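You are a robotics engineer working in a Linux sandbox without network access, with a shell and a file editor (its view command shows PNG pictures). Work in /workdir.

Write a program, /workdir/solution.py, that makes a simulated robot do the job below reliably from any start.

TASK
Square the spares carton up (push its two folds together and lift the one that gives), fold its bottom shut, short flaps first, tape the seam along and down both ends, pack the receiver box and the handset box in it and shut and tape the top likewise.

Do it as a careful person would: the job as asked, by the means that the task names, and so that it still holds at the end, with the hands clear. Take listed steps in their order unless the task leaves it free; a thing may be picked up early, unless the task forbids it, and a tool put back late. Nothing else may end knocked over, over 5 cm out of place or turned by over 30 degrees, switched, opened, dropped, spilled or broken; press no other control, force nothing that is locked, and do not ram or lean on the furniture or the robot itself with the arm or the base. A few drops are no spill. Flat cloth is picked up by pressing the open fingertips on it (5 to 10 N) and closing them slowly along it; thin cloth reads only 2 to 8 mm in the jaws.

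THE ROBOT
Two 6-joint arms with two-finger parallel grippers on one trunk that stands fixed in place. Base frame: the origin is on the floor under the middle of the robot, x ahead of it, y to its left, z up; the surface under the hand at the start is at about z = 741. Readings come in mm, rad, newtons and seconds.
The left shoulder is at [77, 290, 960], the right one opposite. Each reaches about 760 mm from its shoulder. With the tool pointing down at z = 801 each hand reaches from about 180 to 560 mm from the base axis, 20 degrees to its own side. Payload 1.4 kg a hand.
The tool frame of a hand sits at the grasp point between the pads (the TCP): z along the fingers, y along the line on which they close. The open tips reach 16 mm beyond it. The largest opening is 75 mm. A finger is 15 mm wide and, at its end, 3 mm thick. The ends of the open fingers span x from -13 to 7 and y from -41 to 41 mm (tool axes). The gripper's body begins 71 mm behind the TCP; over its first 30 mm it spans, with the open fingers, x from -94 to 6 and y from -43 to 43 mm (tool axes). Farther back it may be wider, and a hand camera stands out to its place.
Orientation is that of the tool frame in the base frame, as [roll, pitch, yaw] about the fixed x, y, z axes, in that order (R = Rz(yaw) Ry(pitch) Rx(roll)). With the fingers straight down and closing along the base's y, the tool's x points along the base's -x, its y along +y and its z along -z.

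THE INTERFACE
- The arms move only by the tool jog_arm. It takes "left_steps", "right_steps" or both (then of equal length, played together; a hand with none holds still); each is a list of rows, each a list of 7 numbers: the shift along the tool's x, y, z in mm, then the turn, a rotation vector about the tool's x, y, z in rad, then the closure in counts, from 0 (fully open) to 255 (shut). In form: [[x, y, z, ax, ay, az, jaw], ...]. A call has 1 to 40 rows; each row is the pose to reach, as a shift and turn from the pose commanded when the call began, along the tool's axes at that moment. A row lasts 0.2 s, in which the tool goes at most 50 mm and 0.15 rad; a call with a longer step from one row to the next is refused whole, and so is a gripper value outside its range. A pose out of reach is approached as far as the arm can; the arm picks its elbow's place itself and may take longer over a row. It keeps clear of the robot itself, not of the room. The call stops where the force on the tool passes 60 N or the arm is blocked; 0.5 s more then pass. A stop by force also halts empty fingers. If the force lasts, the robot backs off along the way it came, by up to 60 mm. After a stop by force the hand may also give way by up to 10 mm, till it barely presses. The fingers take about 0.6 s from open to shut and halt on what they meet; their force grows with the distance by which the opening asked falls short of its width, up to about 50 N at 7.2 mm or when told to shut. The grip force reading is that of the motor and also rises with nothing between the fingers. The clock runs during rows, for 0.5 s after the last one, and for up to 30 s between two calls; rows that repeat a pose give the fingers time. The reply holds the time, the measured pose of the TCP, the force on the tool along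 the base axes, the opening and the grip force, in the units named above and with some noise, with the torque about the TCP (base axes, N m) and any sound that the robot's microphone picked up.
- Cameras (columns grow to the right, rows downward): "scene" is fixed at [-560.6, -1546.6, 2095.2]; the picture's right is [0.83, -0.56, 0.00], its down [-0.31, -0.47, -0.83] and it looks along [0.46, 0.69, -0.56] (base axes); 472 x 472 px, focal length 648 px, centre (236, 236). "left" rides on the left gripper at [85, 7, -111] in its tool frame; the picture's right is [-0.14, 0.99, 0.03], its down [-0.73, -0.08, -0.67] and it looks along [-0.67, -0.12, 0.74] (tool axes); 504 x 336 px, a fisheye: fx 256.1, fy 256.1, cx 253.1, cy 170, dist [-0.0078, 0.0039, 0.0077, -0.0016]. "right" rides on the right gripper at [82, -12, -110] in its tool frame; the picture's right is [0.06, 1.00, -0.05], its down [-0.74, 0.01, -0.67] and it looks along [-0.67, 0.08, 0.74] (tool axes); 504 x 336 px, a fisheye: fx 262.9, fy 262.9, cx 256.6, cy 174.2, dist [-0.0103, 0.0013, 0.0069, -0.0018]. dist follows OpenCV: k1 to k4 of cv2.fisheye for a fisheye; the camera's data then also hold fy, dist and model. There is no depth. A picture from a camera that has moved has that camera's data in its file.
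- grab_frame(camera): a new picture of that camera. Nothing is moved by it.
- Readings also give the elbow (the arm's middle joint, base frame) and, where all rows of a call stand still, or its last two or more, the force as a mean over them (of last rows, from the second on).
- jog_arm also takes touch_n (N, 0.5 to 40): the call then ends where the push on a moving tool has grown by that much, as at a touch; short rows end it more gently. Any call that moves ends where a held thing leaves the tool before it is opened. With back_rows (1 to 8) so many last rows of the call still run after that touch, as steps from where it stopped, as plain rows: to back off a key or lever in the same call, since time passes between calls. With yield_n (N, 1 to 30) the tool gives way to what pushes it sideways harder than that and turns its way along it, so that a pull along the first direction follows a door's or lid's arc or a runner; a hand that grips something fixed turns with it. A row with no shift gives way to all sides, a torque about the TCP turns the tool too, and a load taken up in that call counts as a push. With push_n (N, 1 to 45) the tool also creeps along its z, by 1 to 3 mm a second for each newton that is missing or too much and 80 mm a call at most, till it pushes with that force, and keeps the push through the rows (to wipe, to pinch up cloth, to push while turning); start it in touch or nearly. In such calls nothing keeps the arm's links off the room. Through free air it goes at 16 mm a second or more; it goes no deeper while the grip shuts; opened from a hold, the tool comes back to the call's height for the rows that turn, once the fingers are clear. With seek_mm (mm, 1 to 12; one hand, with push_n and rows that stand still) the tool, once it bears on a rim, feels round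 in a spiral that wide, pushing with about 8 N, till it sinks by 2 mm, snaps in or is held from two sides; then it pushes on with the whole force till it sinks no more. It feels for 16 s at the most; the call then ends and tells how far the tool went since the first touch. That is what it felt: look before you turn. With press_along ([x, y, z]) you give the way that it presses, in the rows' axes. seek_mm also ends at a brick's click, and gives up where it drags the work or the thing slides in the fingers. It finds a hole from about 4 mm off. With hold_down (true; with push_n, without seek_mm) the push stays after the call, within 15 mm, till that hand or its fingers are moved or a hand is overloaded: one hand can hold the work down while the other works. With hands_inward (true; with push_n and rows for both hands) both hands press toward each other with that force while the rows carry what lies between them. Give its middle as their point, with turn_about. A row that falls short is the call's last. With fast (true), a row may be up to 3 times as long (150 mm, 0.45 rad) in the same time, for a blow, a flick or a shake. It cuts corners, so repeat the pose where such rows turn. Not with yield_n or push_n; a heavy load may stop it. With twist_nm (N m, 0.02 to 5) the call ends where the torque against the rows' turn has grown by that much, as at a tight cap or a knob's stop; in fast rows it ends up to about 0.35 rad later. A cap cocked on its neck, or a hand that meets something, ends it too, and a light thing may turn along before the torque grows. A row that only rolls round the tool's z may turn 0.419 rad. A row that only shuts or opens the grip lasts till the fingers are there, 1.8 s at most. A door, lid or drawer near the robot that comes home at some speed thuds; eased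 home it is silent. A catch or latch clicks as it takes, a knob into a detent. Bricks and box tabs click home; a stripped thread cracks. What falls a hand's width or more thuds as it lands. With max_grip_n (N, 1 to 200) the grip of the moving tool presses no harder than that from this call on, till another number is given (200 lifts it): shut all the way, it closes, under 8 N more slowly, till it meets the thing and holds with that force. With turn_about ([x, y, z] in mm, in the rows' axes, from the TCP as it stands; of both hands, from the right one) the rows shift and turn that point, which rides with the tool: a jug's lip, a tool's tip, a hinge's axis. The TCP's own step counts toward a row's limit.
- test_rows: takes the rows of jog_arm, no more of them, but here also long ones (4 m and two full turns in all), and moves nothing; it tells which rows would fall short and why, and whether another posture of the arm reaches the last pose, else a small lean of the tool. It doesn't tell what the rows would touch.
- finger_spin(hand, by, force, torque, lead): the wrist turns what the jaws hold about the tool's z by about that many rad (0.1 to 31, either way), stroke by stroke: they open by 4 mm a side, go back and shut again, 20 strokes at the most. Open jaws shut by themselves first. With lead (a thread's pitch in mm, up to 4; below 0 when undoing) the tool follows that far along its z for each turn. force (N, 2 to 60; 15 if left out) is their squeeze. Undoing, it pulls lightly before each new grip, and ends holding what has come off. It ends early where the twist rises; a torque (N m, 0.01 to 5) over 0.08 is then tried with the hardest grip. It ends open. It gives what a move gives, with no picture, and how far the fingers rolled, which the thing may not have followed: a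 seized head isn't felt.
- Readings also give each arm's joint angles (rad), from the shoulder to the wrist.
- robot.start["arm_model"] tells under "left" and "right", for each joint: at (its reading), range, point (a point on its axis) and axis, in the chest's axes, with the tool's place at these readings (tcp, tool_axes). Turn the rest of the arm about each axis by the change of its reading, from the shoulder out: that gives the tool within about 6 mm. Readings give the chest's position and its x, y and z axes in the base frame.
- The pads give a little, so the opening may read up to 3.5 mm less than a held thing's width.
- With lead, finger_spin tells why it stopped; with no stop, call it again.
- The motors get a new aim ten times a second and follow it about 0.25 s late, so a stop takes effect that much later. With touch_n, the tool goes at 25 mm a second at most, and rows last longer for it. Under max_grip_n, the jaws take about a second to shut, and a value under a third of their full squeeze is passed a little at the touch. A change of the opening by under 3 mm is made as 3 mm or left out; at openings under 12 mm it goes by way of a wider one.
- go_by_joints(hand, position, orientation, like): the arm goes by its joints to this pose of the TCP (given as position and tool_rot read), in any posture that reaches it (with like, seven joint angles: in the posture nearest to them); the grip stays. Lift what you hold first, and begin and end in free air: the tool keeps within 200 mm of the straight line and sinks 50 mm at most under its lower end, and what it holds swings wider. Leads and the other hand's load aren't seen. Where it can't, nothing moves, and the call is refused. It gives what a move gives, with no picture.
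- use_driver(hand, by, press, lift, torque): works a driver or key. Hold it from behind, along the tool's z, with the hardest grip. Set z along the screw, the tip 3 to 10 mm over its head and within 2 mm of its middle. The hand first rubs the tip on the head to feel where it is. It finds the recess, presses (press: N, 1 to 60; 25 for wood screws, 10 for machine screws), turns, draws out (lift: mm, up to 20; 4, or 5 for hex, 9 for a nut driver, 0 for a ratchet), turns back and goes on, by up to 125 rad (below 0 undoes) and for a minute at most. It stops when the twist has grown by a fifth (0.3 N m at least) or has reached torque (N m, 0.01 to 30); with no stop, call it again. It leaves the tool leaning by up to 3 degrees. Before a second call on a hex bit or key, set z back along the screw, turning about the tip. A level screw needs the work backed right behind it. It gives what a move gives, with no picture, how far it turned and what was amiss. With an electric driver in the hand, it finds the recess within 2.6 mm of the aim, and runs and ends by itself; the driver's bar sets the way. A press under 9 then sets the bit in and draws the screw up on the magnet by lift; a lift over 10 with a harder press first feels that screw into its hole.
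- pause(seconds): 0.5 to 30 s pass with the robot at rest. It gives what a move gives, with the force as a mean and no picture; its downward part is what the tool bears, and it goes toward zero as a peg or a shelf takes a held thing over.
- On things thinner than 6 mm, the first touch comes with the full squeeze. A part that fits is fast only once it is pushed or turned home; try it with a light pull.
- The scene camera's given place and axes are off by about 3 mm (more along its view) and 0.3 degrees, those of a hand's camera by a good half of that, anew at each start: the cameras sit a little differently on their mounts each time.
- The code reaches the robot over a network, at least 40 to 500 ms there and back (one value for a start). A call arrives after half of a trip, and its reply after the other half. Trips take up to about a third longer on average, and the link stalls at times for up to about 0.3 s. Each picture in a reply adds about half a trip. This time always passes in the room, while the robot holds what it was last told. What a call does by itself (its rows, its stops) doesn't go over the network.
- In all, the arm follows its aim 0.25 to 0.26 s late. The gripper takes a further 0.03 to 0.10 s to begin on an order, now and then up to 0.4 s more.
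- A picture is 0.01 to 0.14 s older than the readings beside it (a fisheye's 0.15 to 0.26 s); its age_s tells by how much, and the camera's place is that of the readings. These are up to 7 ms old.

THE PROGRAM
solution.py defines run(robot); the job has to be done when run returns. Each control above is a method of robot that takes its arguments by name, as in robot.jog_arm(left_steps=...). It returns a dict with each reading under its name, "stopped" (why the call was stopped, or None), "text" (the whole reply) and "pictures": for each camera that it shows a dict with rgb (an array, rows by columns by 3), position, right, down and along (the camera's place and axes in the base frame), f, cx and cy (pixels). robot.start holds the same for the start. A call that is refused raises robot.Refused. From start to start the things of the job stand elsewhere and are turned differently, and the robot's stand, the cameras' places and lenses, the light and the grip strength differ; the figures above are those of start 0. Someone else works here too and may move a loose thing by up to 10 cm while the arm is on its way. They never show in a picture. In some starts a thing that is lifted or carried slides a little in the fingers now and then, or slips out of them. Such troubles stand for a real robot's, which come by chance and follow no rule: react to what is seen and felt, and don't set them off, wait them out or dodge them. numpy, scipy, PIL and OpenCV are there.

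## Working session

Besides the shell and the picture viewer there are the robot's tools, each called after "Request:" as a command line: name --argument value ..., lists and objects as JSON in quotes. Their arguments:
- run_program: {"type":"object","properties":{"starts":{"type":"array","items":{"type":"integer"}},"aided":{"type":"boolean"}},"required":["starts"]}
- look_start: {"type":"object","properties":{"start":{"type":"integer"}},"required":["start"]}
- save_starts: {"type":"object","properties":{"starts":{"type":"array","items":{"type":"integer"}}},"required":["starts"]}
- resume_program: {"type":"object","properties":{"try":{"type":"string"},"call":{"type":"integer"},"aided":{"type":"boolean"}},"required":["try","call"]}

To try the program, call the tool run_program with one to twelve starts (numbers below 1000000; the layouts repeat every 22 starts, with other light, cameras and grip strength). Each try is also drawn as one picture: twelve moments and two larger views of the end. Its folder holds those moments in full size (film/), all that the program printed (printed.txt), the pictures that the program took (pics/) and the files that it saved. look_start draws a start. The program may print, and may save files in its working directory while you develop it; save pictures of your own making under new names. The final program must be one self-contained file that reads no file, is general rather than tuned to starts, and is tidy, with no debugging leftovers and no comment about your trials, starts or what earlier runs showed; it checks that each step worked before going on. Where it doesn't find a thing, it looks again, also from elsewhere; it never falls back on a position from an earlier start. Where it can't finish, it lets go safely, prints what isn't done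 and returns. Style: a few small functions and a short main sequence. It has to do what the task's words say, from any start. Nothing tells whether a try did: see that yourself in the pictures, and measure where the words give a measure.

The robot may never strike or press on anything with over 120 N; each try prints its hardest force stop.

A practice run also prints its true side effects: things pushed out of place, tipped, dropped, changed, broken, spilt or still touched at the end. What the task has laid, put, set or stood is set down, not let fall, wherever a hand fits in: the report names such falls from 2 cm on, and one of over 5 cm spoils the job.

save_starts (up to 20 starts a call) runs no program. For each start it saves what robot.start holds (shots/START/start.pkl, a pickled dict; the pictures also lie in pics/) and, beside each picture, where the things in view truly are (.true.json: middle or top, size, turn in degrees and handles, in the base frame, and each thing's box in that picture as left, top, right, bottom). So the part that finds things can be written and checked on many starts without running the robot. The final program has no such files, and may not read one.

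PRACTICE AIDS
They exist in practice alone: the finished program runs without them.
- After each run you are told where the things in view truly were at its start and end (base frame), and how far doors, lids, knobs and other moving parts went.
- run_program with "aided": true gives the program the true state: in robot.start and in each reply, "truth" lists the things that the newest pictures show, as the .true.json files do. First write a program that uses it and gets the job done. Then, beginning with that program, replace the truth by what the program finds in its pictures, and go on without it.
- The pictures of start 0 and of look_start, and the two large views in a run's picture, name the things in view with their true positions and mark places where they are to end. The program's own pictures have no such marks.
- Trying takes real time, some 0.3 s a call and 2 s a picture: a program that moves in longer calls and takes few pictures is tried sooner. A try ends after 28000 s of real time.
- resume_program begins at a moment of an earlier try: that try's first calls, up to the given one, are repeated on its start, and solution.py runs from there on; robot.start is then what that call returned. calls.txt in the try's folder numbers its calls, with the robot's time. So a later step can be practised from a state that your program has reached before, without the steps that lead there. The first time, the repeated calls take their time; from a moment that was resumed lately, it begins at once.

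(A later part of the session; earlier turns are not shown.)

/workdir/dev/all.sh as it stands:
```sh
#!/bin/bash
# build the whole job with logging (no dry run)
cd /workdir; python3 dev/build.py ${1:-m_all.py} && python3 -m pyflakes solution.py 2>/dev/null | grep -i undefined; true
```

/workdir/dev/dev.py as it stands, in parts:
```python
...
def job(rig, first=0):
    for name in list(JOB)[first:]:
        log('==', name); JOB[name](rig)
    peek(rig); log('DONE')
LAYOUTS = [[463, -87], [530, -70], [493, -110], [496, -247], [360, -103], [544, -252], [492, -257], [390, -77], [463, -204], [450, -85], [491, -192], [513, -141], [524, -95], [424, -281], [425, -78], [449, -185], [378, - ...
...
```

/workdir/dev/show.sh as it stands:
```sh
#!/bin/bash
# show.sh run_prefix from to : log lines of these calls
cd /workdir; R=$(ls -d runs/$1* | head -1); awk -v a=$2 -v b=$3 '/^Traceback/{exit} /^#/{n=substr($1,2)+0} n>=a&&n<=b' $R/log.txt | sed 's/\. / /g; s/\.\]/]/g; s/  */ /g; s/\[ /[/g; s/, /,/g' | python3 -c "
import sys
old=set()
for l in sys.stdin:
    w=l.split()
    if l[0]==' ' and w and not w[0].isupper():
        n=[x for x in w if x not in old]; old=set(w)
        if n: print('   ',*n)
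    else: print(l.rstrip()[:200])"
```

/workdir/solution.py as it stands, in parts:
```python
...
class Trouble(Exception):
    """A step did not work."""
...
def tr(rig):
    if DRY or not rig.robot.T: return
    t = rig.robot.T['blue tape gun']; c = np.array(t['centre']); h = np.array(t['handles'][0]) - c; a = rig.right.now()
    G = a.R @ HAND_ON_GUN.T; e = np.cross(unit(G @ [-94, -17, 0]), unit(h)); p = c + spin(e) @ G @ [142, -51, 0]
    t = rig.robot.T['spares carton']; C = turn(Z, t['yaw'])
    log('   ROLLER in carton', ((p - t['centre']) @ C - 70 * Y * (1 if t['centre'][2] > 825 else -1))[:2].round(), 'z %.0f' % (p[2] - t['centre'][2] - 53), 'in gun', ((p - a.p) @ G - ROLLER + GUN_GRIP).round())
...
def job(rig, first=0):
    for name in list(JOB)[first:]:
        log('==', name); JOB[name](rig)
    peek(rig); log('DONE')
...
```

```bash
cd /workdir; dev/show.sh 098_start93 432 443;  dev/show.sh 098_start93 490 520
```

```text
#432 lay_tape 1130 L [489 -48 839] e [1 -2 4] w0 f [-3 4 -21] R [370 -30 829] e [-2 1 -2] w22 f [4 -3 1] TEXT heard: rip
#433 lay_tape 1131 R [370 -30 797] e [-2 2 -3] w22 f [3 -3 1] TEXT heard: rip,snap,rip
    bT=91 fT=90 lT=94 rT=93 spa[507,-36,790]y-36t90 rec[451,-133,764]y-36t0 han[499,-68,761]y145t0 blu[301,24,913]y-35t90
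 ROLLER in carton [-115 -0] z -53 in gun [4 -3 -1]
#434 lay_tape 1134 R [370 -30 797] e [-3 1 -1] w22 f [6 -2 -2] TEXT heard: snap,rip,snap
    bT=90 blu[336,-4,937]y-34t91
 ROLLER in carton [-119 -3] z -52 in gun [3 -5 0]
#435 lay_tape 1136 L [489 -48 839] e [1 -2 4] w0 f [0 1 -21] R [366 -27 797] e [-3 -2 -2] w22 f [2 1 -1]
    blu[334,-3,936]y-36t90
#436 lay_tape 1140 L [489 -48 919] e [1 3 -1] w0 R [345 -13 797] e [-1 -4 -4] w22
    blu[315,10,933]y-36t90
#437 lay_tape 1144 L [455 194 1279] e [-1 2 -2] w0
#438 lay_tape 1150 R [586 -184 899] e [-2 0 2] w22
    blu[641,-222,1030]y130t92
#439 put 1155 R [458 -599 831] e [118 120 95] w0 f [-24 -7 -3] TEXT heard: thud | stopped in row 21 (right hand): the held thing left the tool; the commanded pose is now the measured one
    blu[755,-278,766]y92t177
#440 anchor 1156
    blu[755,-279,765]y92t176
#441 anchor 1157
    blu[754,-279,765]y92t176
PRINT Trouble: a move was stopped.
WHERE put_back:put(rig,hand,hand.taken_at) put:rig.swing({hand: aim.shifted(70 * Z,width=0)}) swing:self.move(paths,speed,rest)
    blu[752,-278,766]y92t174
#443 let_go 1158 L [454 195 1276] e [0 1 0] w20
    blu[752,-279,766]y92t174
#492 look_round 1236 L [316 368 988] e [-3 0 -1] w0 R [317 -363 986] e [-2 1 0] w0
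 SEEN tape gun [478.8 -550.7] 48.4 err [-255.2 -265.7] -40.6 clarity 0.18
 SEEN tape gun [680 -285] 90.0 err [-54 0] 1.0 clarity 0.53
#495 see_carton 1247 L [455 194 1279] e [1 1 1] w0 R [459 -188 1275] e [1 1 1] w0
    bT=90 spa[507,-36,790]y-36t90
 SEEN carton [466.2 -94.4] -36.4 err [1.2 0.6] -0.2 clarity 0.97
 SIZES [86.8 79.8 84.2]
== putting the tape gun back
#500 carry 1254 L [325 371 1052] e [0 1 0] w0
#501 take 1262 R [652 -395 892] e [-1 0 0] w55
    fT=90 lT=94 rT=93 blu[708,-293,766]y86t174
    blu[710,-294,765]y86t176
 SEEN tape gun [678.1 -297.5] 83.2 err [-31.9 -3.5] -2.8 clarity 0.54
#503 take 1264 R [651 -360 871] e [0 1 -2] w55
    blu[708,-294,765]y86t174
#504 take 1267 R [689 -349 765] e [2 -3 8] w55
    blu[707,-293,765]y86t176
#505 take 1268 R [689 -349 765] e [6 -5 13] w23 f [1 1 -3]
    blu[719,-291,773]y85t162
#506 carry 1270 R [637 -336 765] e [11 -4 13] w23
    blu[683,-279,774]y86t160
#507 release 1272 R [637 -336 765] e [1 -3 3] w54
    blu[683,-277,765]y77t175
#508 release 1275 R [585 -391 892] e [0 0 -3] w54
    blu[682,-278,765]y74t176
 SEEN tape gun [645.9 -269.6] 71.5 err [-36.1 8.4] -2.5 clarity 0.58
#510 carry 1277 L [325 371 1052] e [0 1 0] w0
#511 take 1280 R [592 -417 850] e [0 -1 2] w72
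 SEEN tape gun [649.3 -275.5] 71.5 err [-32.7 2.5] -2.5 clarity 0.57
#513 take 1282 R [622 -380 854] e [0 1 1] w72
#514 take 1284 R [650 -328 761] e [2 0 3] w72
#515 take 1286 R [650 -328 761] e [4 0 4] w22
    blu[682,-278,768]y72t171
#516 carry 1288 R [650 -328 831] e [-6 1 -6] w22
    blu[670,-276,826]y72t173
#517 put 1292 R [587 -656 831] e [-7 3 -11] w22
    blu[629,-688,818]y-20t178
#518 put 1293 R [587 -656 759] e [-2 -2 5] w22
    blu[636,-693,766]y-20t176
#519 release 1295 R [587 -656 761] e [-2 -4 2] w75
    blu[637,-691,765]y-19t175
#520 release 1298 R [486 -620 852] e [0 1 -3] w75
    blu[636,-691,765]y-20t176
    blu[637,-690,765]y-20t176
 SEEN tape gun [641 -657.2] -19.4 err [4 32.8] 0.6 clarity 0.72
    blu[637,-689,766]y-20t174
DONE
```

```bash
cd /workdir; cat dev/build.py; cat > dev/final.sh <<'E'
#!/bin/bash
# build the tidy final file
cd /workdir/dev; cat $(cat PARTS) | sed 's/; tr(rig)//; s/raise Trouble(f"the {self.side} hand cannot reach .*/raise Trouble(f"the {self.side} hand cannot reach that far")/' > ../solution.py
python3 -c "import ast;ast.parse(open('/workdir/solution.py').read())"; wc -l ../solution.py; awk 'length>130' ../solution.py | wc -l
E
chmod +x dev/final.sh; dev/final.sh; head -5 solution.py; grep -n "clarity\|print(" solution.py
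```

```text
#!/usr/bin/env python3
"""build.py main.py [try call]"""
import sys,pickle,base64,glob,os
os.chdir('/workdir/dev')
parts=[p for p in open('PARTS').read().split()]
src=''.join(open(p).read() for p in parts)+open('dev.py').read()
if len(sys.argv)>2:
    d=glob.glob(f'../runs/{sys.argv[2]}*')[0]; n=int(sys.argv[3])
    st=pickle.load(open(d+'/states.pkl','rb'))[n]
    src+=f'RESUME_N={n}\nRESUME={base64.b64encode(st)!r}\n'
else: src+='RESUME_N=0\nRESUME=None\n'
src+=open(sys.argv[1]).read()
compile(src,'solution.py','exec'); open('../solution.py','w').write(src)
1321 ../solution.py
0
import contextlib
import itertools

import cv2
import numpy as np
545:def footprint(solids, yaw, margin=0):
587:        return cv2.filter2D(origin, -1, footprint(self.solids + self.rest, self.yaw + 180, margin), borderType=0) > 0.5
611:            near, far = (footprint(self.solids + self.rest, yaw, margin) for margin in (25, 45))
612:            return (cv2.filter2D(own, -1, footprint(self.solids, yaw)) + cv2.filter2D(brown, -1, footprint(self.rest, yaw)) / 3
622:        (x, y, yaw, *sizes), self.clarity = fit(
625:        if self.clarity < 0.5 or (abs(self.p[:2] - [x, y]) > 0.93 * within[0]).any():
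784:    fits = cv2.filter2D(1 - free, -1, footprint(box.solids, 0, 10)) < 0.5
1168:    seat, clarity = fit([View(rig.right)], rig.colours.blue,
1170:    check(clarity > 0.6 and (abs(seat) < (20, 5, 13)).all(), "the tape gun sits badly in the fingers")
1267:            print(f"Trouble: {trouble}.")
1317:        print("The carton is packed and taped.")
1319:        print(f"Giving up: {trouble}. Not done: {', '.join(to_do)}.")
```

```bash
cd /workdir/dev; python3 - <<'E'
s=open('geo.py').read()
doc='''"""Square up the spares carton, shut and tape its bottom, pack two boxes in it, and shut and tape its top.

The parts, in order: geometry, the arms, the cameras, finding things, carrying them, and the steps of the job.
Lengths are in mm, angles in degrees and forces in N.
"""
'''
open('geo.py','w').write(doc+s)
E
sed -i 's#; tr(rig)//;#; tr(rig)//; s/self\\.clarity/clarity/;#' final.sh; cat final.sh; ./final.sh; grep -n "clarity" ../solution.py
```

```text
#!/bin/bash
# build the tidy final file
cd /workdir/dev; cat $(cat PARTS) | sed 's/; tr(rig)//; s/self\.clarity/clarity/; s/raise Trouble(f"the {self.side} hand cannot reach .*/raise Trouble(f"the {self.side} hand cannot reach that far")/' > ../solution.py
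python3 -c "import ast;ast.parse(open('/workdir/solution.py').read())"; wc -l ../solution.py; awk 'length>130' ../solution.py | wc -l
1326 ../solution.py
0
627:        (x, y, yaw, *sizes), clarity = fit(
630:        if clarity < 0.5 or (abs(self.p[:2] - [x, y]) > 0.93 * within[0]).any():
1173:    seat, clarity = fit([View(rig.right)], rig.colours.blue,
1175:    check(clarity > 0.6 and (abs(seat) < (20, 5, 13)).all(), "the tape gun sits badly in the fingers")
```

Request:
run_program --starts '[108,109,110,111,112,113,114,115,116,117,118,119]'

```text
start 108: the program ran to its end; ended at 1198 s after 446 calls; force stops 0; side effects: none; picture: runs/099_start108/film.png
truly, at the start (base frame, mm): spares carton middle [493.0, -108.0, 747.0], turned -78.0 degrees; receiver box middle [354.0, 100.0, 763.0], turned -170.0 degrees; spares carton inside top [449.0, -117.0, 819.0], turned -78.0 degrees; handset box middle [568.0, 137.0, 760.0], turned -28.0 degrees; spares carton front bottom flap middle [408.0, -126.0, 747.0], turned to 0.0 degrees (shut 90.0, open 0.0); spares carton left bottom flap middle [406.0, -95.0, 754.0], turned to 0.0 degrees (shut 90.0, open 0.0); spares carton back bottom flap middle [437.0, -263.0, 756.0], turned to 0.0 degrees (shut 90.0, open 0.0); spares carton right bottom flap middle [447.0, -291.0, 750.0], turned to -0.0 degrees (shut 90.0, open 0.0); spares carton left wall middle [486.0, -79.0, 754.0], turned to 2.0 degrees (shut 90.0, open 0.0); spares carton back wall middle [521.0, -245.0, 756.0], turned to 178.0 degrees (shut 90.0, open 0.0); spares carton right wall middle [527.0, -275.0, 750.0], turned to 2.0 degrees (shut 90.0, open 0.0); spares carton left top flap middle [567.0, -62.0, 754.0], turned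 to 0.0 degrees (shut 90.0, open 0.0); spares carton front top flap middle [577.0, -90.0, 747.0], turned to 0.0 degrees (shut 90.0, open 0.0); spares carton back top flap middle [606.0, -227.0, 756.0], turned to 0.0 degrees (shut 90.0, open 0.0); blue tape gun middle [646.0, -397.0, 775.0], turned 20.0 degrees
truly, at the end (base frame, mm): spares carton middle [509.0, -34.0, 798.0], turned -38.0 degrees; blue tape gun middle [648.0, -398.0, 775.0], turned 20.0 degrees; spares carton right wall middle [547.0, -155.0, 798.0], turned to 87.8 degrees (shut 90.0, open 0.0); spares carton right top flap middle [518.0, -134.0, 845.0], turned to 90.2 degrees (shut 90.0, open 0.0); spares carton back wall middle [424.0, -150.0, 798.0], turned to 92.2 degrees (shut 90.0, open 0.0); spares carton back top flap middle [446.0, -122.0, 849.0], turned to 90.3 degrees (shut 90.0, open 0.0); spares carton front top flap middle [487.0, -62.0, 849.0], turned to 90.4 degrees (shut 90.0, open 0.0); spares carton left top flap middle [416.0, -50.0, 844.0], turned to 90.9 degrees (shut 90.0, open 0.0)
truly, parts that move: spares carton front bottom flap turns from 90 (shut) to 0 (open) degrees: 0 at the start, -0.5 to 90.4 on the way, 90 at the end; spares carton left bottom flap turns from 90 (shut) to 0 (open) degrees: 0 at the start, 0 to 153.1 on the way, 89.7 at the end; spares carton back bottom flap turns from 90 (shut) to 0 (open) degrees: 0 at the start, 0 to 90.4 on the way, 90 at the end; spares carton right bottom flap turns from 90 (shut) to 0 (open) degrees: -0 at the start, -0 to 150.8 on the way, 89.7 at the end; spares carton left wall turns from 90 (shut) to 0 (open) degrees: 2 at the start, 2 to 135 on the way, 87.8 at the end; spares carton back wall turns from 90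 (shut) to 0 (open) degrees: 178 at the start, 45 to 178 on the way, 92.2 at the end; spares carton right wall turns from 90 (shut) to 0 (open) degrees: 2 at the start, 2 to 135 on the way, 87.8 at the end; spares carton left top flap turns from 90 (shut) to 0 (open) degrees: 0 at the start, -76.2 to 150.6 on the way, 90.9 at the end
The carton is packed and taped.

start 109: the program ran to its end; ended at 1507 s after 653 calls; force stops 0; side effects: none; picture: runs/099_start109/film.png
truly, at the start (base frame, mm): spares carton middle [469.0, -154.0, 746.0], turned -85.0 degrees; receiver box middle [401.0, 78.0, 762.0], turned -115.0 degrees; spares carton inside top [424.0, -158.0, 817.0], turned -85.0 degrees; handset box middle [555.0, 38.0, 759.0], turned 174.0 degrees; spares carton back bottom flap middle [395.0, -301.0, 754.0], turned to 0.0 degrees (shut 90.0, open 0.0); spares carton back wall middle [481.0, -294.0, 754.0], turned to 178.0 degrees (shut 90.0, open 0.0); spares carton front bottom flap middle [383.0, -162.0, 746.0], turned to 0.0 degrees (shut 90.0, open 0.0); spares carton left bottom flap middle [384.0, -132.0, 752.0], turned to 0.0 degrees (shut 90.0, open 0.0); spares carton left wall middle [466.0, -124.0, 752.0], turned to 2.0 degrees (shut 90.0, open 0.0); spares carton back top flap middle [567.0, -286.0, 754.0], turned to 0.0 degrees (shut 90.0, open 0.0); spares carton front top flap middle [555.0, -147.0, 746.0], turned to 0.0 degrees (shut 90.0, open 0.0); spares carton left top flap middle [548.0, -117.0, 752.0], turned to 0.0 degrees (shut 90.0, open 0.0); blue tape gun middle [459.0, -598.0, 773.0], turned 51.0 degrees
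truly, at the end (base frame, mm): spares carton middle [508.0, -39.0, 796.0], turned -35.0 degrees; receiver box middle [455.0, -131.0, 769.0], turned 145.0 degrees; spares carton back top flap middle [445.0, -139.0, 872.0], turned to 44.6 degrees (shut 90.0, open 0.0); spares carton back wall middle [430.0, -159.0, 796.0], turned to 91.8 degrees (shut 90.0, open 0.0); spares carton right top flap middle [523.0, -137.0, 844.0], turned to 87.8 degrees (shut 90.0, open 0.0); spares carton left top flap middle [415.0, -61.0, 841.0], turned to 93.6 degrees (shut 90.0, open 0.0); spares carton front top flap middle [494.0, -60.0, 872.0], turned to 45.8 degrees (shut 90.0, open 0.0); spares carton right wall middle [553.0, -157.0, 796.0], turned to 88.2 degrees (shut 90.0, open 0.0); spares carton left wall middle [385.0, -42.0, 796.0], turned to 88.2 degrees (shut 90.0, open 0.0); spares carton right bottom flap middle [523.0, -137.0, 749.0], turned to 89.7 degrees (shut 90.0, open 0.0)
truly, parts that move: spares carton back bottom flap turns from 90 (shut) to 0 (open) degrees: 0 at the start, 0 to 90.4 on the way, 90 at the end; spares carton back wall turns from 90 (shut) to 0 (open) degrees: 178 at the start, 45 to 178 on the way, 91.8 at the end; spares carton front bottom flap turns from 90 (shut) to 0 (open) degrees: 0 at the start, -0.7 to 90.4 on the way, 90 at the end; spares carton left bottom flap turns from 90 (shut) to 0 (open) degrees: 0 at the start, 0 to 148 on the way, 89.7 at the end; spares carton left wall turns from 90 (shut) to 0 (open) degrees: 2 at the start, 2 to 135 on the way, 88.2 at the end; spares carton back top flap turns from 90 (shut) to 0 (open) degrees: 0 at the start, -12.8 to 79.1 on the way, 44.6 at the end; spares carton front top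 flap turns from 90 (shut) to 0 (open) degrees: 0 at the start, -9.2 to 81 on the way, 45.8 at the end; spares carton left top flap turns from 90 (shut) to 0 (open) degrees: 0 at the start, -78.5 to 154.8 on the way, 93.6 at the end
Trouble: a move was stopped.
Trouble: the tape gun is out of reach.
Trouble: the tape gun is out of reach.
Trouble: the tape gun is out of reach.
Trouble: the tape gun is out of reach.
Trouble: the tape gun is out of reach.
Giving up: a step keeps failing. Not done: shutting and taping the top, putting the tape gun back.

start 110: the program ran to its end; ended at 1234 s after 437 calls; force stops 0; side effects: none; picture: runs/099_start110/film.png
truly, at the start (base frame, mm): spares carton middle [463.0, -87.0, 743.0], turned -50.0 degrees; receiver box middle [378.0, 126.0, 759.0], turned 130.0 degrees; spares carton inside top [429.0, -115.0, 814.0], turned -50.0 degrees; handset box middle [335.0, 259.0, 756.0], turned -109.0 degrees; spares carton left bottom flap middle [381.0, -117.0, 749.0], turned to 0.0 degrees (shut 90.0, open 0.0); spares carton front bottom flap middle [397.0, -142.0, 743.0], turned to 0.0 degrees (shut 90.0, open 0.0); spares carton left wall middle [444.0, -64.0, 749.0], turned to 2.0 degrees (shut 90.0, open 0.0); spares carton back bottom flap middle [487.0, -250.0, 751.0], turned to 0.0 degrees (shut 90.0, open 0.0); spares carton back wall middle [553.0, -194.0, 751.0], turned to 178.0 degrees (shut 90.0, open 0.0); spares carton left top flap middle [507.0, -11.0, 749.0], turned to 0.0 degrees (shut 90.0, open 0.0); spares carton front top flap middle [530.0, -32.0, 743.0], turned to 0.0 degrees (shut 90.0, open 0.0); spares carton back top flap middle [619.0, -139.0, 751.0], turned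 to 0.0 degrees (shut 90.0, open 0.0); blue tape gun middle [470.0, -513.0, 770.0], turned 56.0 degrees
truly, at the end (base frame, mm): spares carton middle [507.0, -31.0, 793.0], turned -38.0 degrees; blue tape gun middle [471.0, -512.0, 770.0], turned 56.0 degrees
truly, parts that move: spares carton left bottom flap turns from 90 (shut) to 0 (open) degrees: 0 at the start, 0 to 153.6 on the way, 89.7 at the end; spares carton front bottom flap turns from 90 (shut) to 0 (open) degrees: 0 at the start, -0.8 to 90.5 on the way, 90 at the end; spares carton left wall turns from 90 (shut) to 0 (open) degrees: 2 at the start, 2 to 135 on the way, 87.9 at the end; spares carton back bottom flap turns from 90 (shut) to 0 (open) degrees: 0 at the start, 0 to 90.3 on the way, 90 at the end; spares carton back wall turns from 90 (shut) to 0 (open) degrees: 178 at the start, 45 to 178 on the way, 92.1 at the end; spares carton left top flap turns from 90 (shut) to 0 (open) degrees: 0 at the start, -73.7 to 151.8 on the way, 91.7 at the end; spares carton front top flap turns from 90 (shut) to 0 (open) degrees: 0 at the start, -9.5 to 90.3 on the way, 90.3 at the end; spares carton back top flap turns from 90 (shut) to 0 (open) degrees: 0 at the start, -11.3 to 90.4 on the way, 90.3 at the end
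The carton is packed and taped.

start 111: the program ran to its end; ended at 1355 s after 506 calls; force stops 0; side effects: none; picture: runs/099_start111/film.png
truly, at the start (base frame, mm): receiver box middle [657.0, 108.0, 766.0], turned 4.0 degrees; spares carton inside top [499.0, -37.0, 822.0], turned -137.0 degrees; handset box middle [475.0, 170.0, 763.0], turned 89.0 degrees; spares carton back bottom flap middle [369.0, -102.0, 759.0], turned to 0.0 degrees (shut 90.0, open 0.0); spares carton right bottom flap middle [349.0, -125.0, 753.0], turned to -0.0 degrees (shut 90.0, open 0.0); spares carton back wall middle [427.0, -165.0, 759.0], turned to 178.0 degrees (shut 90.0, open 0.0); spares carton front bottom flap middle [471.0, -6.0, 750.0], turned to 0.0 degrees (shut 90.0, open 0.0); spares carton back top flap middle [486.0, -228.0, 759.0], turned to 0.0 degrees (shut 90.0, open 0.0); spares carton left bottom flap middle [496.0, 11.0, 757.0], turned to 0.0 degrees (shut 90.0, open 0.0); spares carton left wall middle [552.0, -49.0, 757.0], turned to 2.0 degrees (shut 90.0, open 0.0); spares carton front top flap middle [589.0, -133.0, 750.0], turned to 0.0 degrees (shut 90.0, open 0.0); spares carton left top flap middle [608.0, -109.0, 757.0], turned to 0.0 degrees (shut 90.0, open 0.0)
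truly, at the end (base frame, mm): spares carton middle [506.0, -35.0, 801.0], turned -38.0 degrees; blue tape gun middle [623.0, -445.0, 777.0], turned -27.0 degrees; spares carton right wall middle [545.0, -156.0, 801.0], turned to 87.5 degrees (shut 90.0, open 0.0); spares carton right top flap middle [516.0, -135.0, 847.0], turned to 90.4 degrees (shut 90.0, open 0.0); spares carton back wall middle [423.0, -152.0, 801.0], turned to 92.5 degrees (shut 90.0, open 0.0); spares carton back top flap middle [445.0, -124.0, 851.0], turned to 90.3 degrees (shut 90.0, open 0.0); spares carton back bottom flap middle [445.0, -124.0, 750.0], turned to 90.0 degrees (shut 90.0, open 0.0); spares carton front top flap middle [484.0, -63.0, 851.0], turned to 90.4 degrees (shut 90.0, open 0.0); spares carton left top flap middle [413.0, -52.0, 846.0], turned to 92.2 degrees (shut 90.0, open 0.0); spares carton left wall middle [384.0, -32.0, 801.0], turned to 87.5 degrees (shut 90.0, open 0.0)
truly, parts that move: spares carton back bottom flap turns from 90 (shut) to 0 (open) degrees: 0 at the start, 0 to 90.4 on the way, 90 at the end; spares carton right bottom flap turns from 90 (shut) to 0 (open) degrees: -0 at the start, -0 to 165.1 on the way, 89.7 at the end; spares carton back wall turns from 90 (shut) to 0 (open) degrees: 178 at the start, 45 to 178 on the way, 92.5 at the end; spares carton front bottom flap turns from 90 (shut) to 0 (open) degrees: 0 at the start, -0.6 to 90.4 on the way, 90 at the end; spares carton back top flap turns from 90 (shut) to 0 (open) degrees: 0 at the start, -11.4 to 90.4 on the way, 90.3 at the end; spares carton left bottom flap turns from 90 (shut) to 0 (open) degrees: 0 at the start, 0 to 148.2 on the way, 89.7 at the end; spares carton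 left wall turns from 90 (shut) to 0 (open) degrees: 2 at the start, 2 to 135 on the way, 87.5 at the end; spares carton front top flap turns from 90 (shut) to 0 (open) degrees: 0 at the start, -9.4 to 90.4 on the way, 90.4 at the end
Trouble: a move was stopped.
The carton is packed and taped.

start 112: the program ran to its end; ended at 1368 s after 442 calls; force stops 0; side effects: none; picture: runs/099_start112/film.png
truly, at the start (base frame, mm): receiver box middle [329.0, 79.0, 753.0], turned 125.0 degrees; spares carton inside top [493.0, -65.0, 808.0], turned 179.0 degrees; handset box middle [567.0, 162.0, 750.0], turned -49.0 degrees; spares carton back top flap middle [352.0, -194.0, 745.0], turned to 0.0 degrees (shut 90.0, open 0.0); spares carton right top flap middle [322.0, -190.0, 739.0], turned to -0.0 degrees (shut 90.0, open 0.0); spares carton back wall middle [353.0, -108.0, 745.0], turned to 178.0 degrees (shut 90.0, open 0.0); spares carton right wall middle [323.0, -108.0, 739.0], turned to 2.0 degrees (shut 90.0, open 0.0); spares carton back bottom flap middle [354.0, -22.0, 745.0], turned to 0.0 degrees (shut 90.0, open 0.0); spares carton front top flap middle [492.0, -196.0, 737.0], turned to 0.0 degrees (shut 90.0, open 0.0); spares carton right bottom flap middle [324.0, -25.0, 739.0], turned to -0.0 degrees (shut 90.0, open 0.0); spares carton left top flap middle [522.0, -192.0, 743.0], turned to 0.0 degrees (shut 90.0, open 0.0); spares carton left wall middle [523.0, -110.0, 743.0], turned to 2.0 degrees (shut 90.0, open 0.0); spares carton front bottom flap middle [494.0, -23.0, 737.0], turned to 0.0 degrees (shut 90.0, open 0.0); spares carton left bottom flap middle [524.0, -27.0, 743.0], turned to 0.0 degrees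 (shut 90.0, open 0.0); blue tape gun middle [491.0, -517.0, 764.0], turned 31.0 degrees
truly, at the end (base frame, mm): spares carton middle [510.0, -38.0, 787.0], turned -39.0 degrees; blue tape gun middle [494.0, -516.0, 764.0], turned 31.0 degrees; spares carton back wall middle [423.0, -152.0, 787.0], turned to 91.5 degrees (shut 90.0, open 0.0)
truly, parts that move: spares carton back top flap turns from 90 (shut) to 0 (open) degrees: 0 at the start, -12.4 to 90.5 on the way, 90.4 at the end; spares carton right top flap turns from 90 (shut) to 0 (open) degrees: -0 at the start, -71.4 to 141 on the way, 91 at the end; spares carton back wall turns from 90 (shut) to 0 (open) degrees: 178 at the start, 45 to 178 on the way, 91.5 at the end; spares carton right wall turns from 90 (shut) to 0 (open) degrees: 2 at the start, 2 to 102.2 on the way, 88.5 at the end; spares carton back bottom flap turns from 90 (shut) to 0 (open) degrees: 0 at the start, 0 to 90.4 on the way, 90 at the end; spares carton front top flap turns from 90 (shut) to 0 (open) degrees: 0 at the start, -9.8 to 90.4 on the way, 90.4 at the end; spares carton right bottom flap turns from 90 (shut) to 0 (open) degrees: -0 at the start, -0.1 to 151.8 on the way, 89.7 at the end; spares carton left top flap turns from 90 (shut) to 0 (open) degrees: 0 at the start, -69.6 to 152.3 on the way, 92.1 at the end
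The carton is packed and taped.

start 113: the program ran to its end; ended at 1544 s after 648 calls; force stops 0; side effects: none; picture: runs/099_start113/film.png
truly, at the start (base frame, mm): spares carton middle [496.0, -247.0, 746.0], turned -101.0 degrees; receiver box middle [484.0, -4.0, 762.0], turned -72.0 degrees; spares carton inside top [452.0, -238.0, 818.0], turned -101.0 degrees; handset box middle [613.0, 5.0, 759.0], turned 144.0 degrees; spares carton back bottom flap middle [385.0, -368.0, 755.0], turned to 0.0 degrees (shut 90.0, open 0.0); spares carton front bottom flap middle [411.0, -231.0, 746.0], turned to 0.0 degrees (shut 90.0, open 0.0); spares carton right bottom flap middle [384.0, -398.0, 748.0], turned to -0.0 degrees (shut 90.0, open 0.0); spares carton left bottom flap middle [421.0, -202.0, 752.0], turned to 0.0 degrees (shut 90.0, open 0.0); spares carton back wall middle [470.0, -384.0, 755.0], turned to 178.0 degrees (shut 90.0, open 0.0); spares carton left wall middle [502.0, -217.0, 752.0], turned to 2.0 degrees (shut 90.0, open 0.0); spares carton back top flap middle [555.0, -400.0, 755.0], turned to 0.0 degrees (shut 90.0, open 0.0); spares carton left top flap middle [583.0, -233.0, 752.0], turned to 0.0 degrees (shut 90.0, open 0.0); spares carton front top flap middle [581.0, -263.0, 746.0], turned to 0.0 degrees (shut 90.0, open 0.0)
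truly, at the end (base frame, mm): spares carton middle [505.0, -32.0, 797.0], turned -35.0 degrees; blue tape gun middle [612.0, -693.0, 773.0], turned -13.0 degrees
truly, parts that move: spares carton back bottom flap turns from 90 (shut) to 0 (open) degrees: 0 at the start, 0 to 90.6 on the way, 90 at the end; spares carton front bottom flap turns from 90 (shut) to 0 (open) degrees: 0 at the start, -1.6 to 90.5 on the way, 90 at the end; spares carton right bottom flap turns from 90 (shut) to 0 (open) degrees: -0 at the start, -0 to 162.7 on the way, 89.7 at the end; spares carton left bottom flap turns from 90 (shut) to 0 (open) degrees: 0 at the start, 0 to 155.8 on the way, 89.7 at the end; spares carton back wall turns from 90 (shut) to 0 (open) degrees: 178 at the start, 45 to 178 on the way, 92.1 at the end; spares carton left wall turns from 90 (shut) to 0 (open) degrees: 2 at the start, 2 to 135 on the way, 87.9 at the end; spares carton back top flap turns from 90 (shut) to 0 (open) degrees: 0 at the start, -11.5 to 90.5 on the way, 90.4 at the end; spares carton left top flap turns from 90 (shut) to 0 (open) degrees: 0 at the start, -69.7 to 157.3 on the way, 95.2 at the end
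Trouble: the fingers do not get round the receiver box.
Trouble: the fingers do not get round the receiver box.
Trouble: the receiver box does not go in.
The carton is packed and taped.

start 114: the program ran to its end; ended at 1248 s after 436 calls; force stops 0; side effects: none; picture: runs/099_start114/film.png
truly, at the start (base frame, mm): spares carton middle [360.0, -103.0, 738.0], turned -82.0 degrees; receiver box middle [351.0, 235.0, 753.0], turned -173.0 degrees; spares carton inside top [316.0, -109.0, 809.0], turned -82.0 degrees; handset box middle [502.0, 103.0, 750.0], turned 174.0 degrees; spares carton left bottom flap middle [274.0, -85.0, 744.0], turned to 0.0 degrees (shut 90.0, open 0.0); spares carton front bottom flap middle [275.0, -115.0, 738.0], turned to 0.0 degrees (shut 90.0, open 0.0); spares carton left wall middle [356.0, -73.0, 744.0], turned to 2.0 degrees (shut 90.0, open 0.0); spares carton back bottom flap middle [295.0, -254.0, 747.0], turned to 0.0 degrees (shut 90.0, open 0.0); spares carton back wall middle [381.0, -241.0, 747.0], turned to 178.0 degrees (shut 90.0, open 0.0); spares carton left top flap middle [437.0, -61.0, 744.0], turned to 0.0 degrees (shut 90.0, open 0.0); spares carton front top flap middle [445.0, -90.0, 738.0], turned to 0.0 degrees (shut 90.0, open 0.0); spares carton right bottom flap middle [304.0, -283.0, 740.0], turned to -0.0 degrees (shut 90.0, open 0.0); spares carton right wall middle [385.0, -271.0, 740.0], turned to 2.0 degrees (shut 90.0, open 0.0); spares carton back top flap middle [466.0, -228.0, 747.0], turned to 0.0 degrees (shut 90.0, open 0.0); spares carton right top flap middle [467.0, -259.0, 740.0], turned to -0.0 degrees (shut 90.0, open 0.0)
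truly, at the end (base frame, mm): spares carton middle [510.0, -33.0, 788.0], turned -36.0 degrees; blue tape gun middle [543.0, -496.0, 765.0], turned 20.0 degrees; spares carton back wall middle [429.0, -151.0, 788.0], turned to 92.1 degrees (shut 90.0, open 0.0); spares carton right wall middle [551.0, -152.0, 788.0], turned to 87.9 degrees (shut 90.0, open 0.0); spares carton right top flap middle [522.0, -132.0, 835.0], turned to 90.6 degrees (shut 90.0, open 0.0); spares carton back top flap middle [450.0, -123.0, 839.0], turned to 90.3 degrees (shut 90.0, open 0.0)
truly, parts that move: spares carton left bottom flap turns from 90 (shut) to 0 (open) degrees: 0 at the start, 0 to 145.8 on the way, 89.7 at the end; spares carton front bottom flap turns from 90 (shut) to 0 (open) degrees: 0 at the start, -0.7 to 90.4 on the way, 90 at the end; spares carton left wall turns from 90 (shut) to 0 (open) degrees: 2 at the start, 2 to 135 on the way, 87.9 at the end; spares carton back bottom flap turns from 90 (shut) to 0 (open) degrees: 0 at the start, 0 to 90.4 on the way, 90 at the end; spares carton back wall turns from 90 (shut) to 0 (open) degrees: 178 at the start, 45 to 178 on the way, 92.1 at the end; spares carton left top flap turns from 90 (shut) to 0 (open) degrees: 0 at the start, -71.2 to 151.8 on the way, 91.8 at the end; spares carton front top flap turns from 90 (shut) to 0 (open) degrees: 0 at the start, -9.8 to 90.4 on the way, 90.4 at the end; spares carton right bottom flap turns from 90 (shut) to 0 (open) degrees: -0 at the start, -0 to 152.8 on the way, 89.7 at the end
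The carton is packed and taped.

start 115: the program ran to its end; ended at 1391 s after 459 calls; force stops 0; side effects: none; picture: runs/099_start115/film.png
truly, at the start (base frame, mm): spares carton middle [544.0, -252.0, 740.0], turned -98.0 degrees; receiver box middle [484.0, -12.0, 757.0], turned 19.0 degrees; spares carton inside top [500.0, -245.0, 811.0], turned -98.0 degrees; handset box middle [663.0, 89.0, 754.0], turned -134.0 degrees; spares carton back bottom flap middle [439.0, -378.0, 749.0], turned to 0.0 degrees (shut 90.0, open 0.0); spares carton front bottom flap middle [459.0, -240.0, 740.0], turned to 0.0 degrees (shut 90.0, open 0.0); spares carton left bottom flap middle [467.0, -210.0, 746.0], turned to 0.0 degrees (shut 90.0, open 0.0); spares carton back wall middle [524.0, -390.0, 749.0], turned to 178.0 degrees (shut 90.0, open 0.0); spares carton left wall middle [548.0, -222.0, 746.0], turned to 2.0 degrees (shut 90.0, open 0.0); spares carton back top flap middle [610.0, -402.0, 749.0], turned to 0.0 degrees (shut 90.0, open 0.0); spares carton front top flap middle [630.0, -264.0, 740.0], turned to 0.0 degrees (shut 90.0, open 0.0); spares carton left top flap middle [630.0, -234.0, 746.0], turned to 0.0 degrees (shut 90.0, open 0.0)
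truly, at the end (base frame, mm): spares carton middle [512.0, -44.0, 790.0], turned -37.0 degrees; blue tape gun middle [636.0, -653.0, 767.0], turned -19.0 degrees
truly, parts that move: spares carton back bottom flap turns from 90 (shut) to 0 (open) degrees: 0 at the start, 0 to 90.4 on the way, 90 at the end; spares carton front bottom flap turns from 90 (shut) to 0 (open) degrees: 0 at the start, -0.5 to 90.6 on the way, 90 at the end; spares carton left bottom flap turns from 90 (shut) to 0 (open) degrees: 0 at the start, 0 to 153.3 on the way, 89.7 at the end; spares carton back wall turns from 90 (shut) to 0 (open) degrees: 178 at the start, 45 to 178 on the way, 88.9 at the end; spares carton left wall turns from 90 (shut) to 0 (open) degrees: 2 at the start, 2 to 135 on the way, 91.1 at the end; spares carton back top flap turns from 90 (shut) to 0 (open) degrees: 0 at the start, -13 to 90.4 on the way, 90.4 at the end; spares carton front top flap turns from 90 (shut) to 0 (open) degrees: 0 at the start, -8.6 to 90.4 on the way, 90.4 at the end; spares carton left top flap turns from 90 (shut) to 0 (open) degrees: 0 at the start, -69.1 to 149.1 on the way, 90.5 at the end
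The carton is packed and taped.

start 116: the program ran to its end; ended at 1335 s after 481 calls; force stops 0; side effects: none; picture: runs/099_start116/film.png
truly, at the start (base frame, mm): spares carton middle [492.0, -257.0, 735.0], turned -92.0 degrees; receiver box middle [612.0, -33.0, 752.0], turned 74.0 degrees; spares carton inside top [448.0, -255.0, 807.0], turned -92.0 degrees; handset box middle [620.0, 138.0, 749.0], turned 0.0 degrees; spares carton front bottom flap middle [406.0, -253.0, 735.0], turned to 0.0 degrees (shut 90.0, open 0.0); spares carton left bottom flap middle [411.0, -223.0, 741.0], turned to 0.0 degrees (shut 90.0, open 0.0); spares carton back bottom flap middle [400.0, -393.0, 744.0], turned to 0.0 degrees (shut 90.0, open 0.0); spares carton right bottom flap middle [403.0, -423.0, 737.0], turned to -0.0 degrees (shut 90.0, open 0.0); spares carton left wall middle [493.0, -226.0, 741.0], turned to 2.0 degrees (shut 90.0, open 0.0); spares carton back wall middle [486.0, -396.0, 744.0], turned to 178.0 degrees (shut 90.0, open 0.0); spares carton right wall middle [485.0, -427.0, 737.0], turned to 2.0 degrees (shut 90.0, open 0.0); spares carton left top flap middle [576.0, -230.0, 741.0], turned to 0.0 degrees (shut 90.0, open 0.0); spares carton front top flap middle [578.0, -260.0, 735.0], turned to 0.0 degrees (shut 90.0, open 0.0); spares carton back top flap middle [573.0, -400.0, 744.0], turned to 0.0 degrees (shut 90.0, open 0.0)
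truly, at the end (base frame, mm): spares carton middle [510.0, -33.0, 786.0], turned -34.0 degrees; blue tape gun middle [649.0, -664.0, 762.0], turned 77.0 degrees
truly, parts that move: spares carton front bottom flap turns from 90 (shut) to 0 (open) degrees: 0 at the start, -1.2 to 90.5 on the way, 90 at the end; spares carton left bottom flap turns from 90 (shut) to 0 (open) degrees: 0 at the start, 0 to 147.1 on the way, 89.7 at the end; spares carton back bottom flap turns from 90 (shut) to 0 (open) degrees: 0 at the start, 0 to 90.4 on the way, 90 at the end; spares carton right bottom flap turns from 90 (shut) to 0 (open) degrees: -0 at the start, -0 to 153 on the way, 89.7 at the end; spares carton left wall turns from 90 (shut) to 0 (open) degrees: 2 at the start, 2 to 135 on the way, 91 at the end; spares carton back wall turns from 90 (shut) to 0 (open) degrees: 178 at the start, 45 to 178 on the way, 89 at the end; spares carton right wall turns from 90 (shut) to 0 (open) degrees: 2 at the start, 2 to 135 on the way, 91 at the end; spares carton left top flap turns from 90 (shut) to 0 (open) degrees: 0 at the start, -71.5 to 151.4 on the way, 91.8 at the end
The carton is packed and taped.

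start 117: the program ran to its end; ended at 1401 s after 516 calls; force stops 0; side effects: none; picture: runs/099_start117/film.png
truly, at the start (base frame, mm): spares carton middle [390.0, -77.0, 741.0], turned -94.0 degrees; receiver box middle [427.0, 192.0, 757.0], turned -82.0 degrees; spares carton inside top [346.0, -74.0, 813.0], turned -94.0 degrees; handset box middle [577.0, 160.0, 754.0], turned -27.0 degrees; spares carton right bottom flap middle [296.0, -241.0, 743.0], turned to -0.0 degrees (shut 90.0, open 0.0); spares carton right wall middle [378.0, -247.0, 743.0], turned to 2.0 degrees (shut 90.0, open 0.0); spares carton back bottom flap middle [294.0, -210.0, 750.0], turned to 0.0 degrees (shut 90.0, open 0.0); spares carton back wall middle [380.0, -216.0, 750.0], turned to 178.0 degrees (shut 90.0, open 0.0); spares carton back top flap middle [466.0, -222.0, 750.0], turned to 0.0 degrees (shut 90.0, open 0.0); blue tape gun middle [584.0, -572.0, 768.0], turned 43.0 degrees
truly, at the end (base frame, mm): spares carton middle [510.0, -37.0, 792.0], turned -37.0 degrees; blue tape gun middle [602.0, -592.0, 768.0], turned 34.0 degrees; spares carton back wall middle [426.0, -154.0, 792.0], turned to 91.0 degrees (shut 90.0, open 0.0)
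truly, parts that move: spares carton right bottom flap turns from 90 (shut) to 0 (open) degrees: -0 at the start, -0 to 151.3 on the way, 89.7 at the end; spares carton right wall turns from 90 (shut) to 0 (open) degrees: 2 at the start, 2 to 99.7 on the way, 89 at the end; spares carton back bottom flap turns from 90 (shut) to 0 (open) degrees: 0 at the start, 0 to 90.5 on the way, 90 at the end; spares carton back wall turns from 90 (shut) to 0 (open) degrees: 178 at the start, 45 to 178 on the way, 91 at the end; spares carton back top flap turns from 90 (shut) to 0 (open) degrees: 0 at the start, -11.5 to 90.5 on the way, 90.4 at the end; spares carton front bottom flap turns from 90 (shut) to 0 (open) degrees: 0 at the start, -0.7 to 90.5 on the way, 90 at the end; spares carton left bottom flap turns from 90 (shut) to 0 (open) degrees: 0 at the start, 0 to 153.7 on the way, 89.7 at the end; spares carton left wall turns from 90 (shut) to 0 (open) degrees: 2 at the start, 2 to 135 on the way, 89 at the end
Trouble: the tape gun has slipped in the fingers.
The carton is packed and taped.

start 118: the program ran to its end; ended at 1214 s after 448 calls; force stops 0; side effects: none; picture: runs/099_start118/film.png
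truly, at the start (base frame, mm): spares carton middle [463.0, -204.0, 738.0], turned -98.0 degrees; receiver box middle [382.0, 45.0, 755.0], turned 90.0 degrees; spares carton inside top [419.0, -197.0, 809.0], turned -98.0 degrees; handset box middle [602.0, -14.0, 752.0], turned -68.0 degrees; spares carton back bottom flap middle [357.0, -330.0, 746.0], turned to 0.0 degrees (shut 90.0, open 0.0); spares carton front bottom flap middle [377.0, -191.0, 738.0], turned to 0.0 degrees (shut 90.0, open 0.0); spares carton left bottom flap middle [386.0, -162.0, 744.0], turned to 0.0 degrees (shut 90.0, open 0.0); spares carton back wall middle [442.0, -342.0, 746.0], turned to 178.0 degrees (shut 90.0, open 0.0); spares carton left wall middle [467.0, -174.0, 744.0], turned to 2.0 degrees (shut 90.0, open 0.0); spares carton left top flap middle [549.0, -186.0, 744.0], turned to 0.0 degrees (shut 90.0, open 0.0); spares carton back top flap middle [528.0, -355.0, 746.0], turned to 0.0 degrees (shut 90.0, open 0.0); spares carton front top flap middle [548.0, -217.0, 738.0], turned to 0.0 degrees (shut 90.0, open 0.0)
truly, at the end (base frame, mm): spares carton middle [508.0, -37.0, 788.0], turned -37.0 degrees; blue tape gun middle [565.0, -588.0, 765.0], turned 40.0 degrees
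truly, parts that move: spares carton back bottom flap turns from 90 (shut) to 0 (open) degrees: 0 at the start, 0 to 90.4 on the way, 90 at the end; spares carton front bottom flap turns from 90 (shut) to 0 (open) degrees: 0 at the start, -0.1 to 90.4 on the way, 90 at the end; spares carton left bottom flap turns from 90 (shut) to 0 (open) degrees: 0 at the start, 0 to 148.2 on the way, 89.7 at the end; spares carton back wall turns from 90 (shut) to 0 (open) degrees: 178 at the start, 45 to 178 on the way, 91.5 at the end; spares carton left wall turns from 90 (shut) to 0 (open) degrees: 2 at the start, 2 to 135 on the way, 88.5 at the end; spares carton left top flap turns from 90 (shut) to 0 (open) degrees: 0 at the start, -68.4 to 152 on the way, 91.9 at the end; spares carton back top flap turns from 90 (shut) to 0 (open) degrees: 0 at the start, -11.8 to 90.4 on the way, 90.4 at the end; spares carton front top flap turns from 90 (shut) to 0 (open) degrees: 0 at the start, -10.5 to 90.4 on the way, 90.4 at the end
The carton is packed and taped.

start 119: the program did not end by itself; ended at 229 s after 101 calls; force stops 0; side effects: none; picture: runs/099_start119/film.png
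truly, at the start (base frame, mm): spares carton middle [450.0, -85.0, 744.0], turned -69.0 degrees; receiver box middle [386.0, 134.0, 759.0], turned -41.0 degrees; spares carton inside top [408.0, -101.0, 816.0], turned -69.0 degrees; handset box middle [598.0, 100.0, 756.0], turned 53.0 degrees; spares carton left bottom flap middle [362.0, -87.0, 750.0], turned to 0.0 degrees (shut 90.0, open 0.0); spares carton front bottom flap middle [369.0, -116.0, 744.0], turned to 0.0 degrees (shut 90.0, open 0.0); spares carton left wall middle [439.0, -57.0, 750.0], turned to 2.0 degrees (shut 90.0, open 0.0); spares carton back bottom flap middle [420.0, -247.0, 753.0], turned to 0.0 degrees (shut 90.0, open 0.0); spares carton back wall middle [501.0, -215.0, 753.0], turned to 178.0 degrees (shut 90.0, open 0.0); spares carton left top flap middle [515.0, -27.0, 750.0], turned to 0.0 degrees (shut 90.0, open 0.0); spares carton front top flap middle [530.0, -53.0, 744.0], turned to 0.0 degrees (shut 90.0, open 0.0); spares carton back top flap middle [581.0, -184.0, 753.0], turned to 0.0 degrees (shut 90.0, open 0.0)
truly, at the end (base frame, mm): receiver box middle [422.0, 349.0, 759.0], turned 0.0 degrees; spares carton inside top [407.0, 17.0, 816.0], turned -87.0 degrees; handset box middle [421.0, 431.0, 756.0], turned -180.0 degrees
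truly, parts that move: spares carton left bottom flap turns from 90 (shut) to 0 (open) degrees: 0 at the start, 0 to 0 on the way, 0 at the end; spares carton front bottom flap turns from 90 (shut) to 0 (open) degrees: 0 at the start, 0 to 0 on the way, 0 at the end; spares carton left wall turns from 90 (shut) to 0 (open) degrees: 2 at the start, 2 to 2 on the way, 2 at the end; spares carton back bottom flap turns from 90 (shut) to 0 (open) degrees: 0 at the start, 0 to 0.5 on the way, 0.5 at the end; spares carton back wall turns from 90 (shut) to 0 (open) degrees: 178 at the start, 178 to 178 on the way, 178 at the end; spares carton left top flap turns from 90 (shut) to 0 (open) degrees: 0 at the start, 0 to 0.4 on the way, 0.4 at the end; spares carton front top flap turns from 90 (shut) to 0 (open) degrees: 0 at the start, 0 to 0 on the way, -0 at the end; spares carton back top flap turns from 90 (shut) to 0 (open) degrees: 0 at the start, 0 to 0 on the way, 0 at the end
```

```bash
cd /workdir; ls runs/099_start119; cat runs/099_start119/printed.txt; tail -8 runs/099_start119/calls.txt | cut -c1-300; dmesg 2>/dev/null | tail -5; ls -la --time-style=full-iso runs/099_start11[6-9]/calls.txt runs/099_start119/pics | tail -12
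```

```text
calls.txt
film
film.png
pics
printed.txt
solution.py
94 218.3 s jog_arm
95 218.4 s grab_frame
96 225.2 s jog_arm
97 225.4 s grab_frame
98 225.5 s grab_frame
99 228.5 s jog_arm
100 228.6 s grab_frame
101 228.8 s grab_frame
-rw-r--r-- 1 agent agent    274 1970-01-01 00:00:00.000000000 +0000 106_right.json
-rw-r--r-- 1 agent agent 246321 1970-01-01 00:00:00.000000000 +0000 106_right.png
-rw-r--r-- 1 agent agent    273 1970-01-01 00:00:00.000000000 +0000 117_right.json
-rw-r--r-- 1 agent agent 249625 1970-01-01 00:00:00.000000000 +0000 117_right.png
-rw-r--r-- 1 agent agent    273 1970-01-01 00:00:00.000000000 +0000 120_left.json
-rw-r--r-- 1 agent agent 247959 1970-01-01 00:00:00.000000000 +0000 120_left.png
-rw-r--r-- 1 agent agent    275 1970-01-01 00:00:00.000000000 +0000 121_right.json
-rw-r--r-- 1 agent agent 275432 1970-01-01 00:00:00.000000000 +0000 121_right.png
-rw-r--r-- 1 agent agent    272 1970-01-01 00:00:00.000000000 +0000 123_left.json
-rw-r--r-- 1 agent agent 249730 1970-01-01 00:00:00.000000000 +0000 123_left.png
-rw-r--r-- 1 agent agent    275 1970-01-01 00:00:00.000000000 +0000 124_right.json
-rw-r--r-- 1 agent agent 271860 1970-01-01 00:00:00.000000000 +0000 124_right.png
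```

View /workdir/runs/099_start109/film.png

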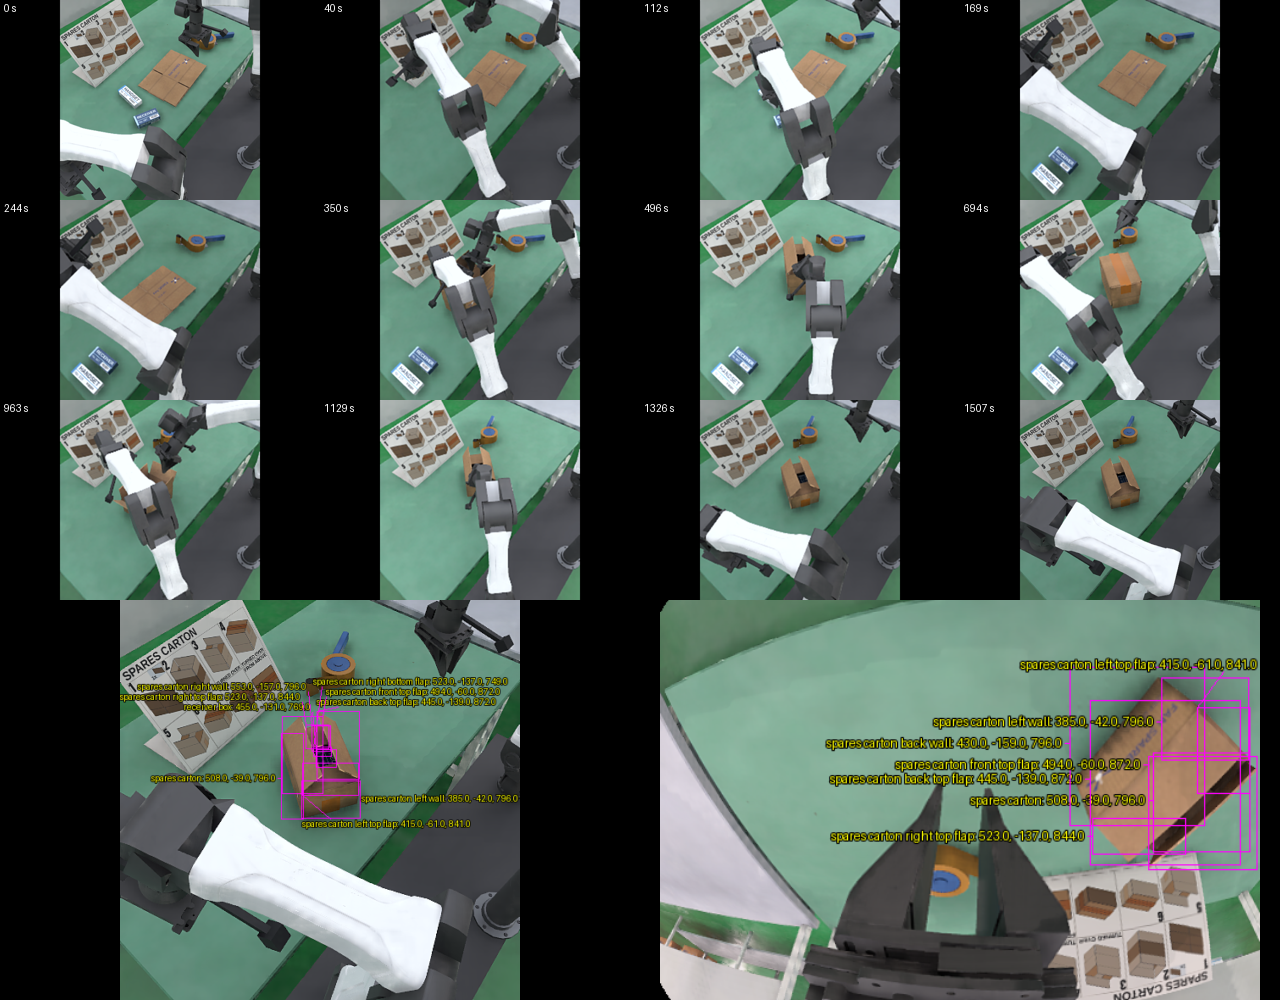

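```bash
cd /workdir; cat >> dev/dev.py <<'E'
import faulthandler, resource
faulthandler.enable(open('fault.txt', 'w'))
E
sed -i "s/    peek(rig); log('DONE')/    peek(rig); log('DONE', resource.getrusage(0).ru_maxrss \/\/ 1024, 'MB')/" dev/dev.py; dev/all.sh; tail -5 solution.py; cat dev/sum.sh
```

```text
faulthandler.enable(open('fault.txt', 'w'))
RESUME_N=0
RESUME=None
def main(rig): job(rig)
SHOW+=['receiver box','handset box','blue tape gun']
#!/bin/bash
# sum.sh [run]: outcome of each try of a run
cd /workdir; N=${1:-$(ls runs | tail -1 | cut -d_ -f1)}; date
for R in runs/${N}_*; do echo "--- $R $(grep '^#' $R/log.txt | tail -1 | cut -d' ' -f1-3)"; awk '/^#/{c=$1} /^(PRINT|WHERE|DONE|[A-Za-z]*Error)/{print c, $0} /TEXT/{t=$0; sub(/.*TEXT/,"",t); if (t !~ /^ heard: (rip|snap|, )*$/) print $1,$2,t}' $R/log.txt | cut -c1-260; done
```

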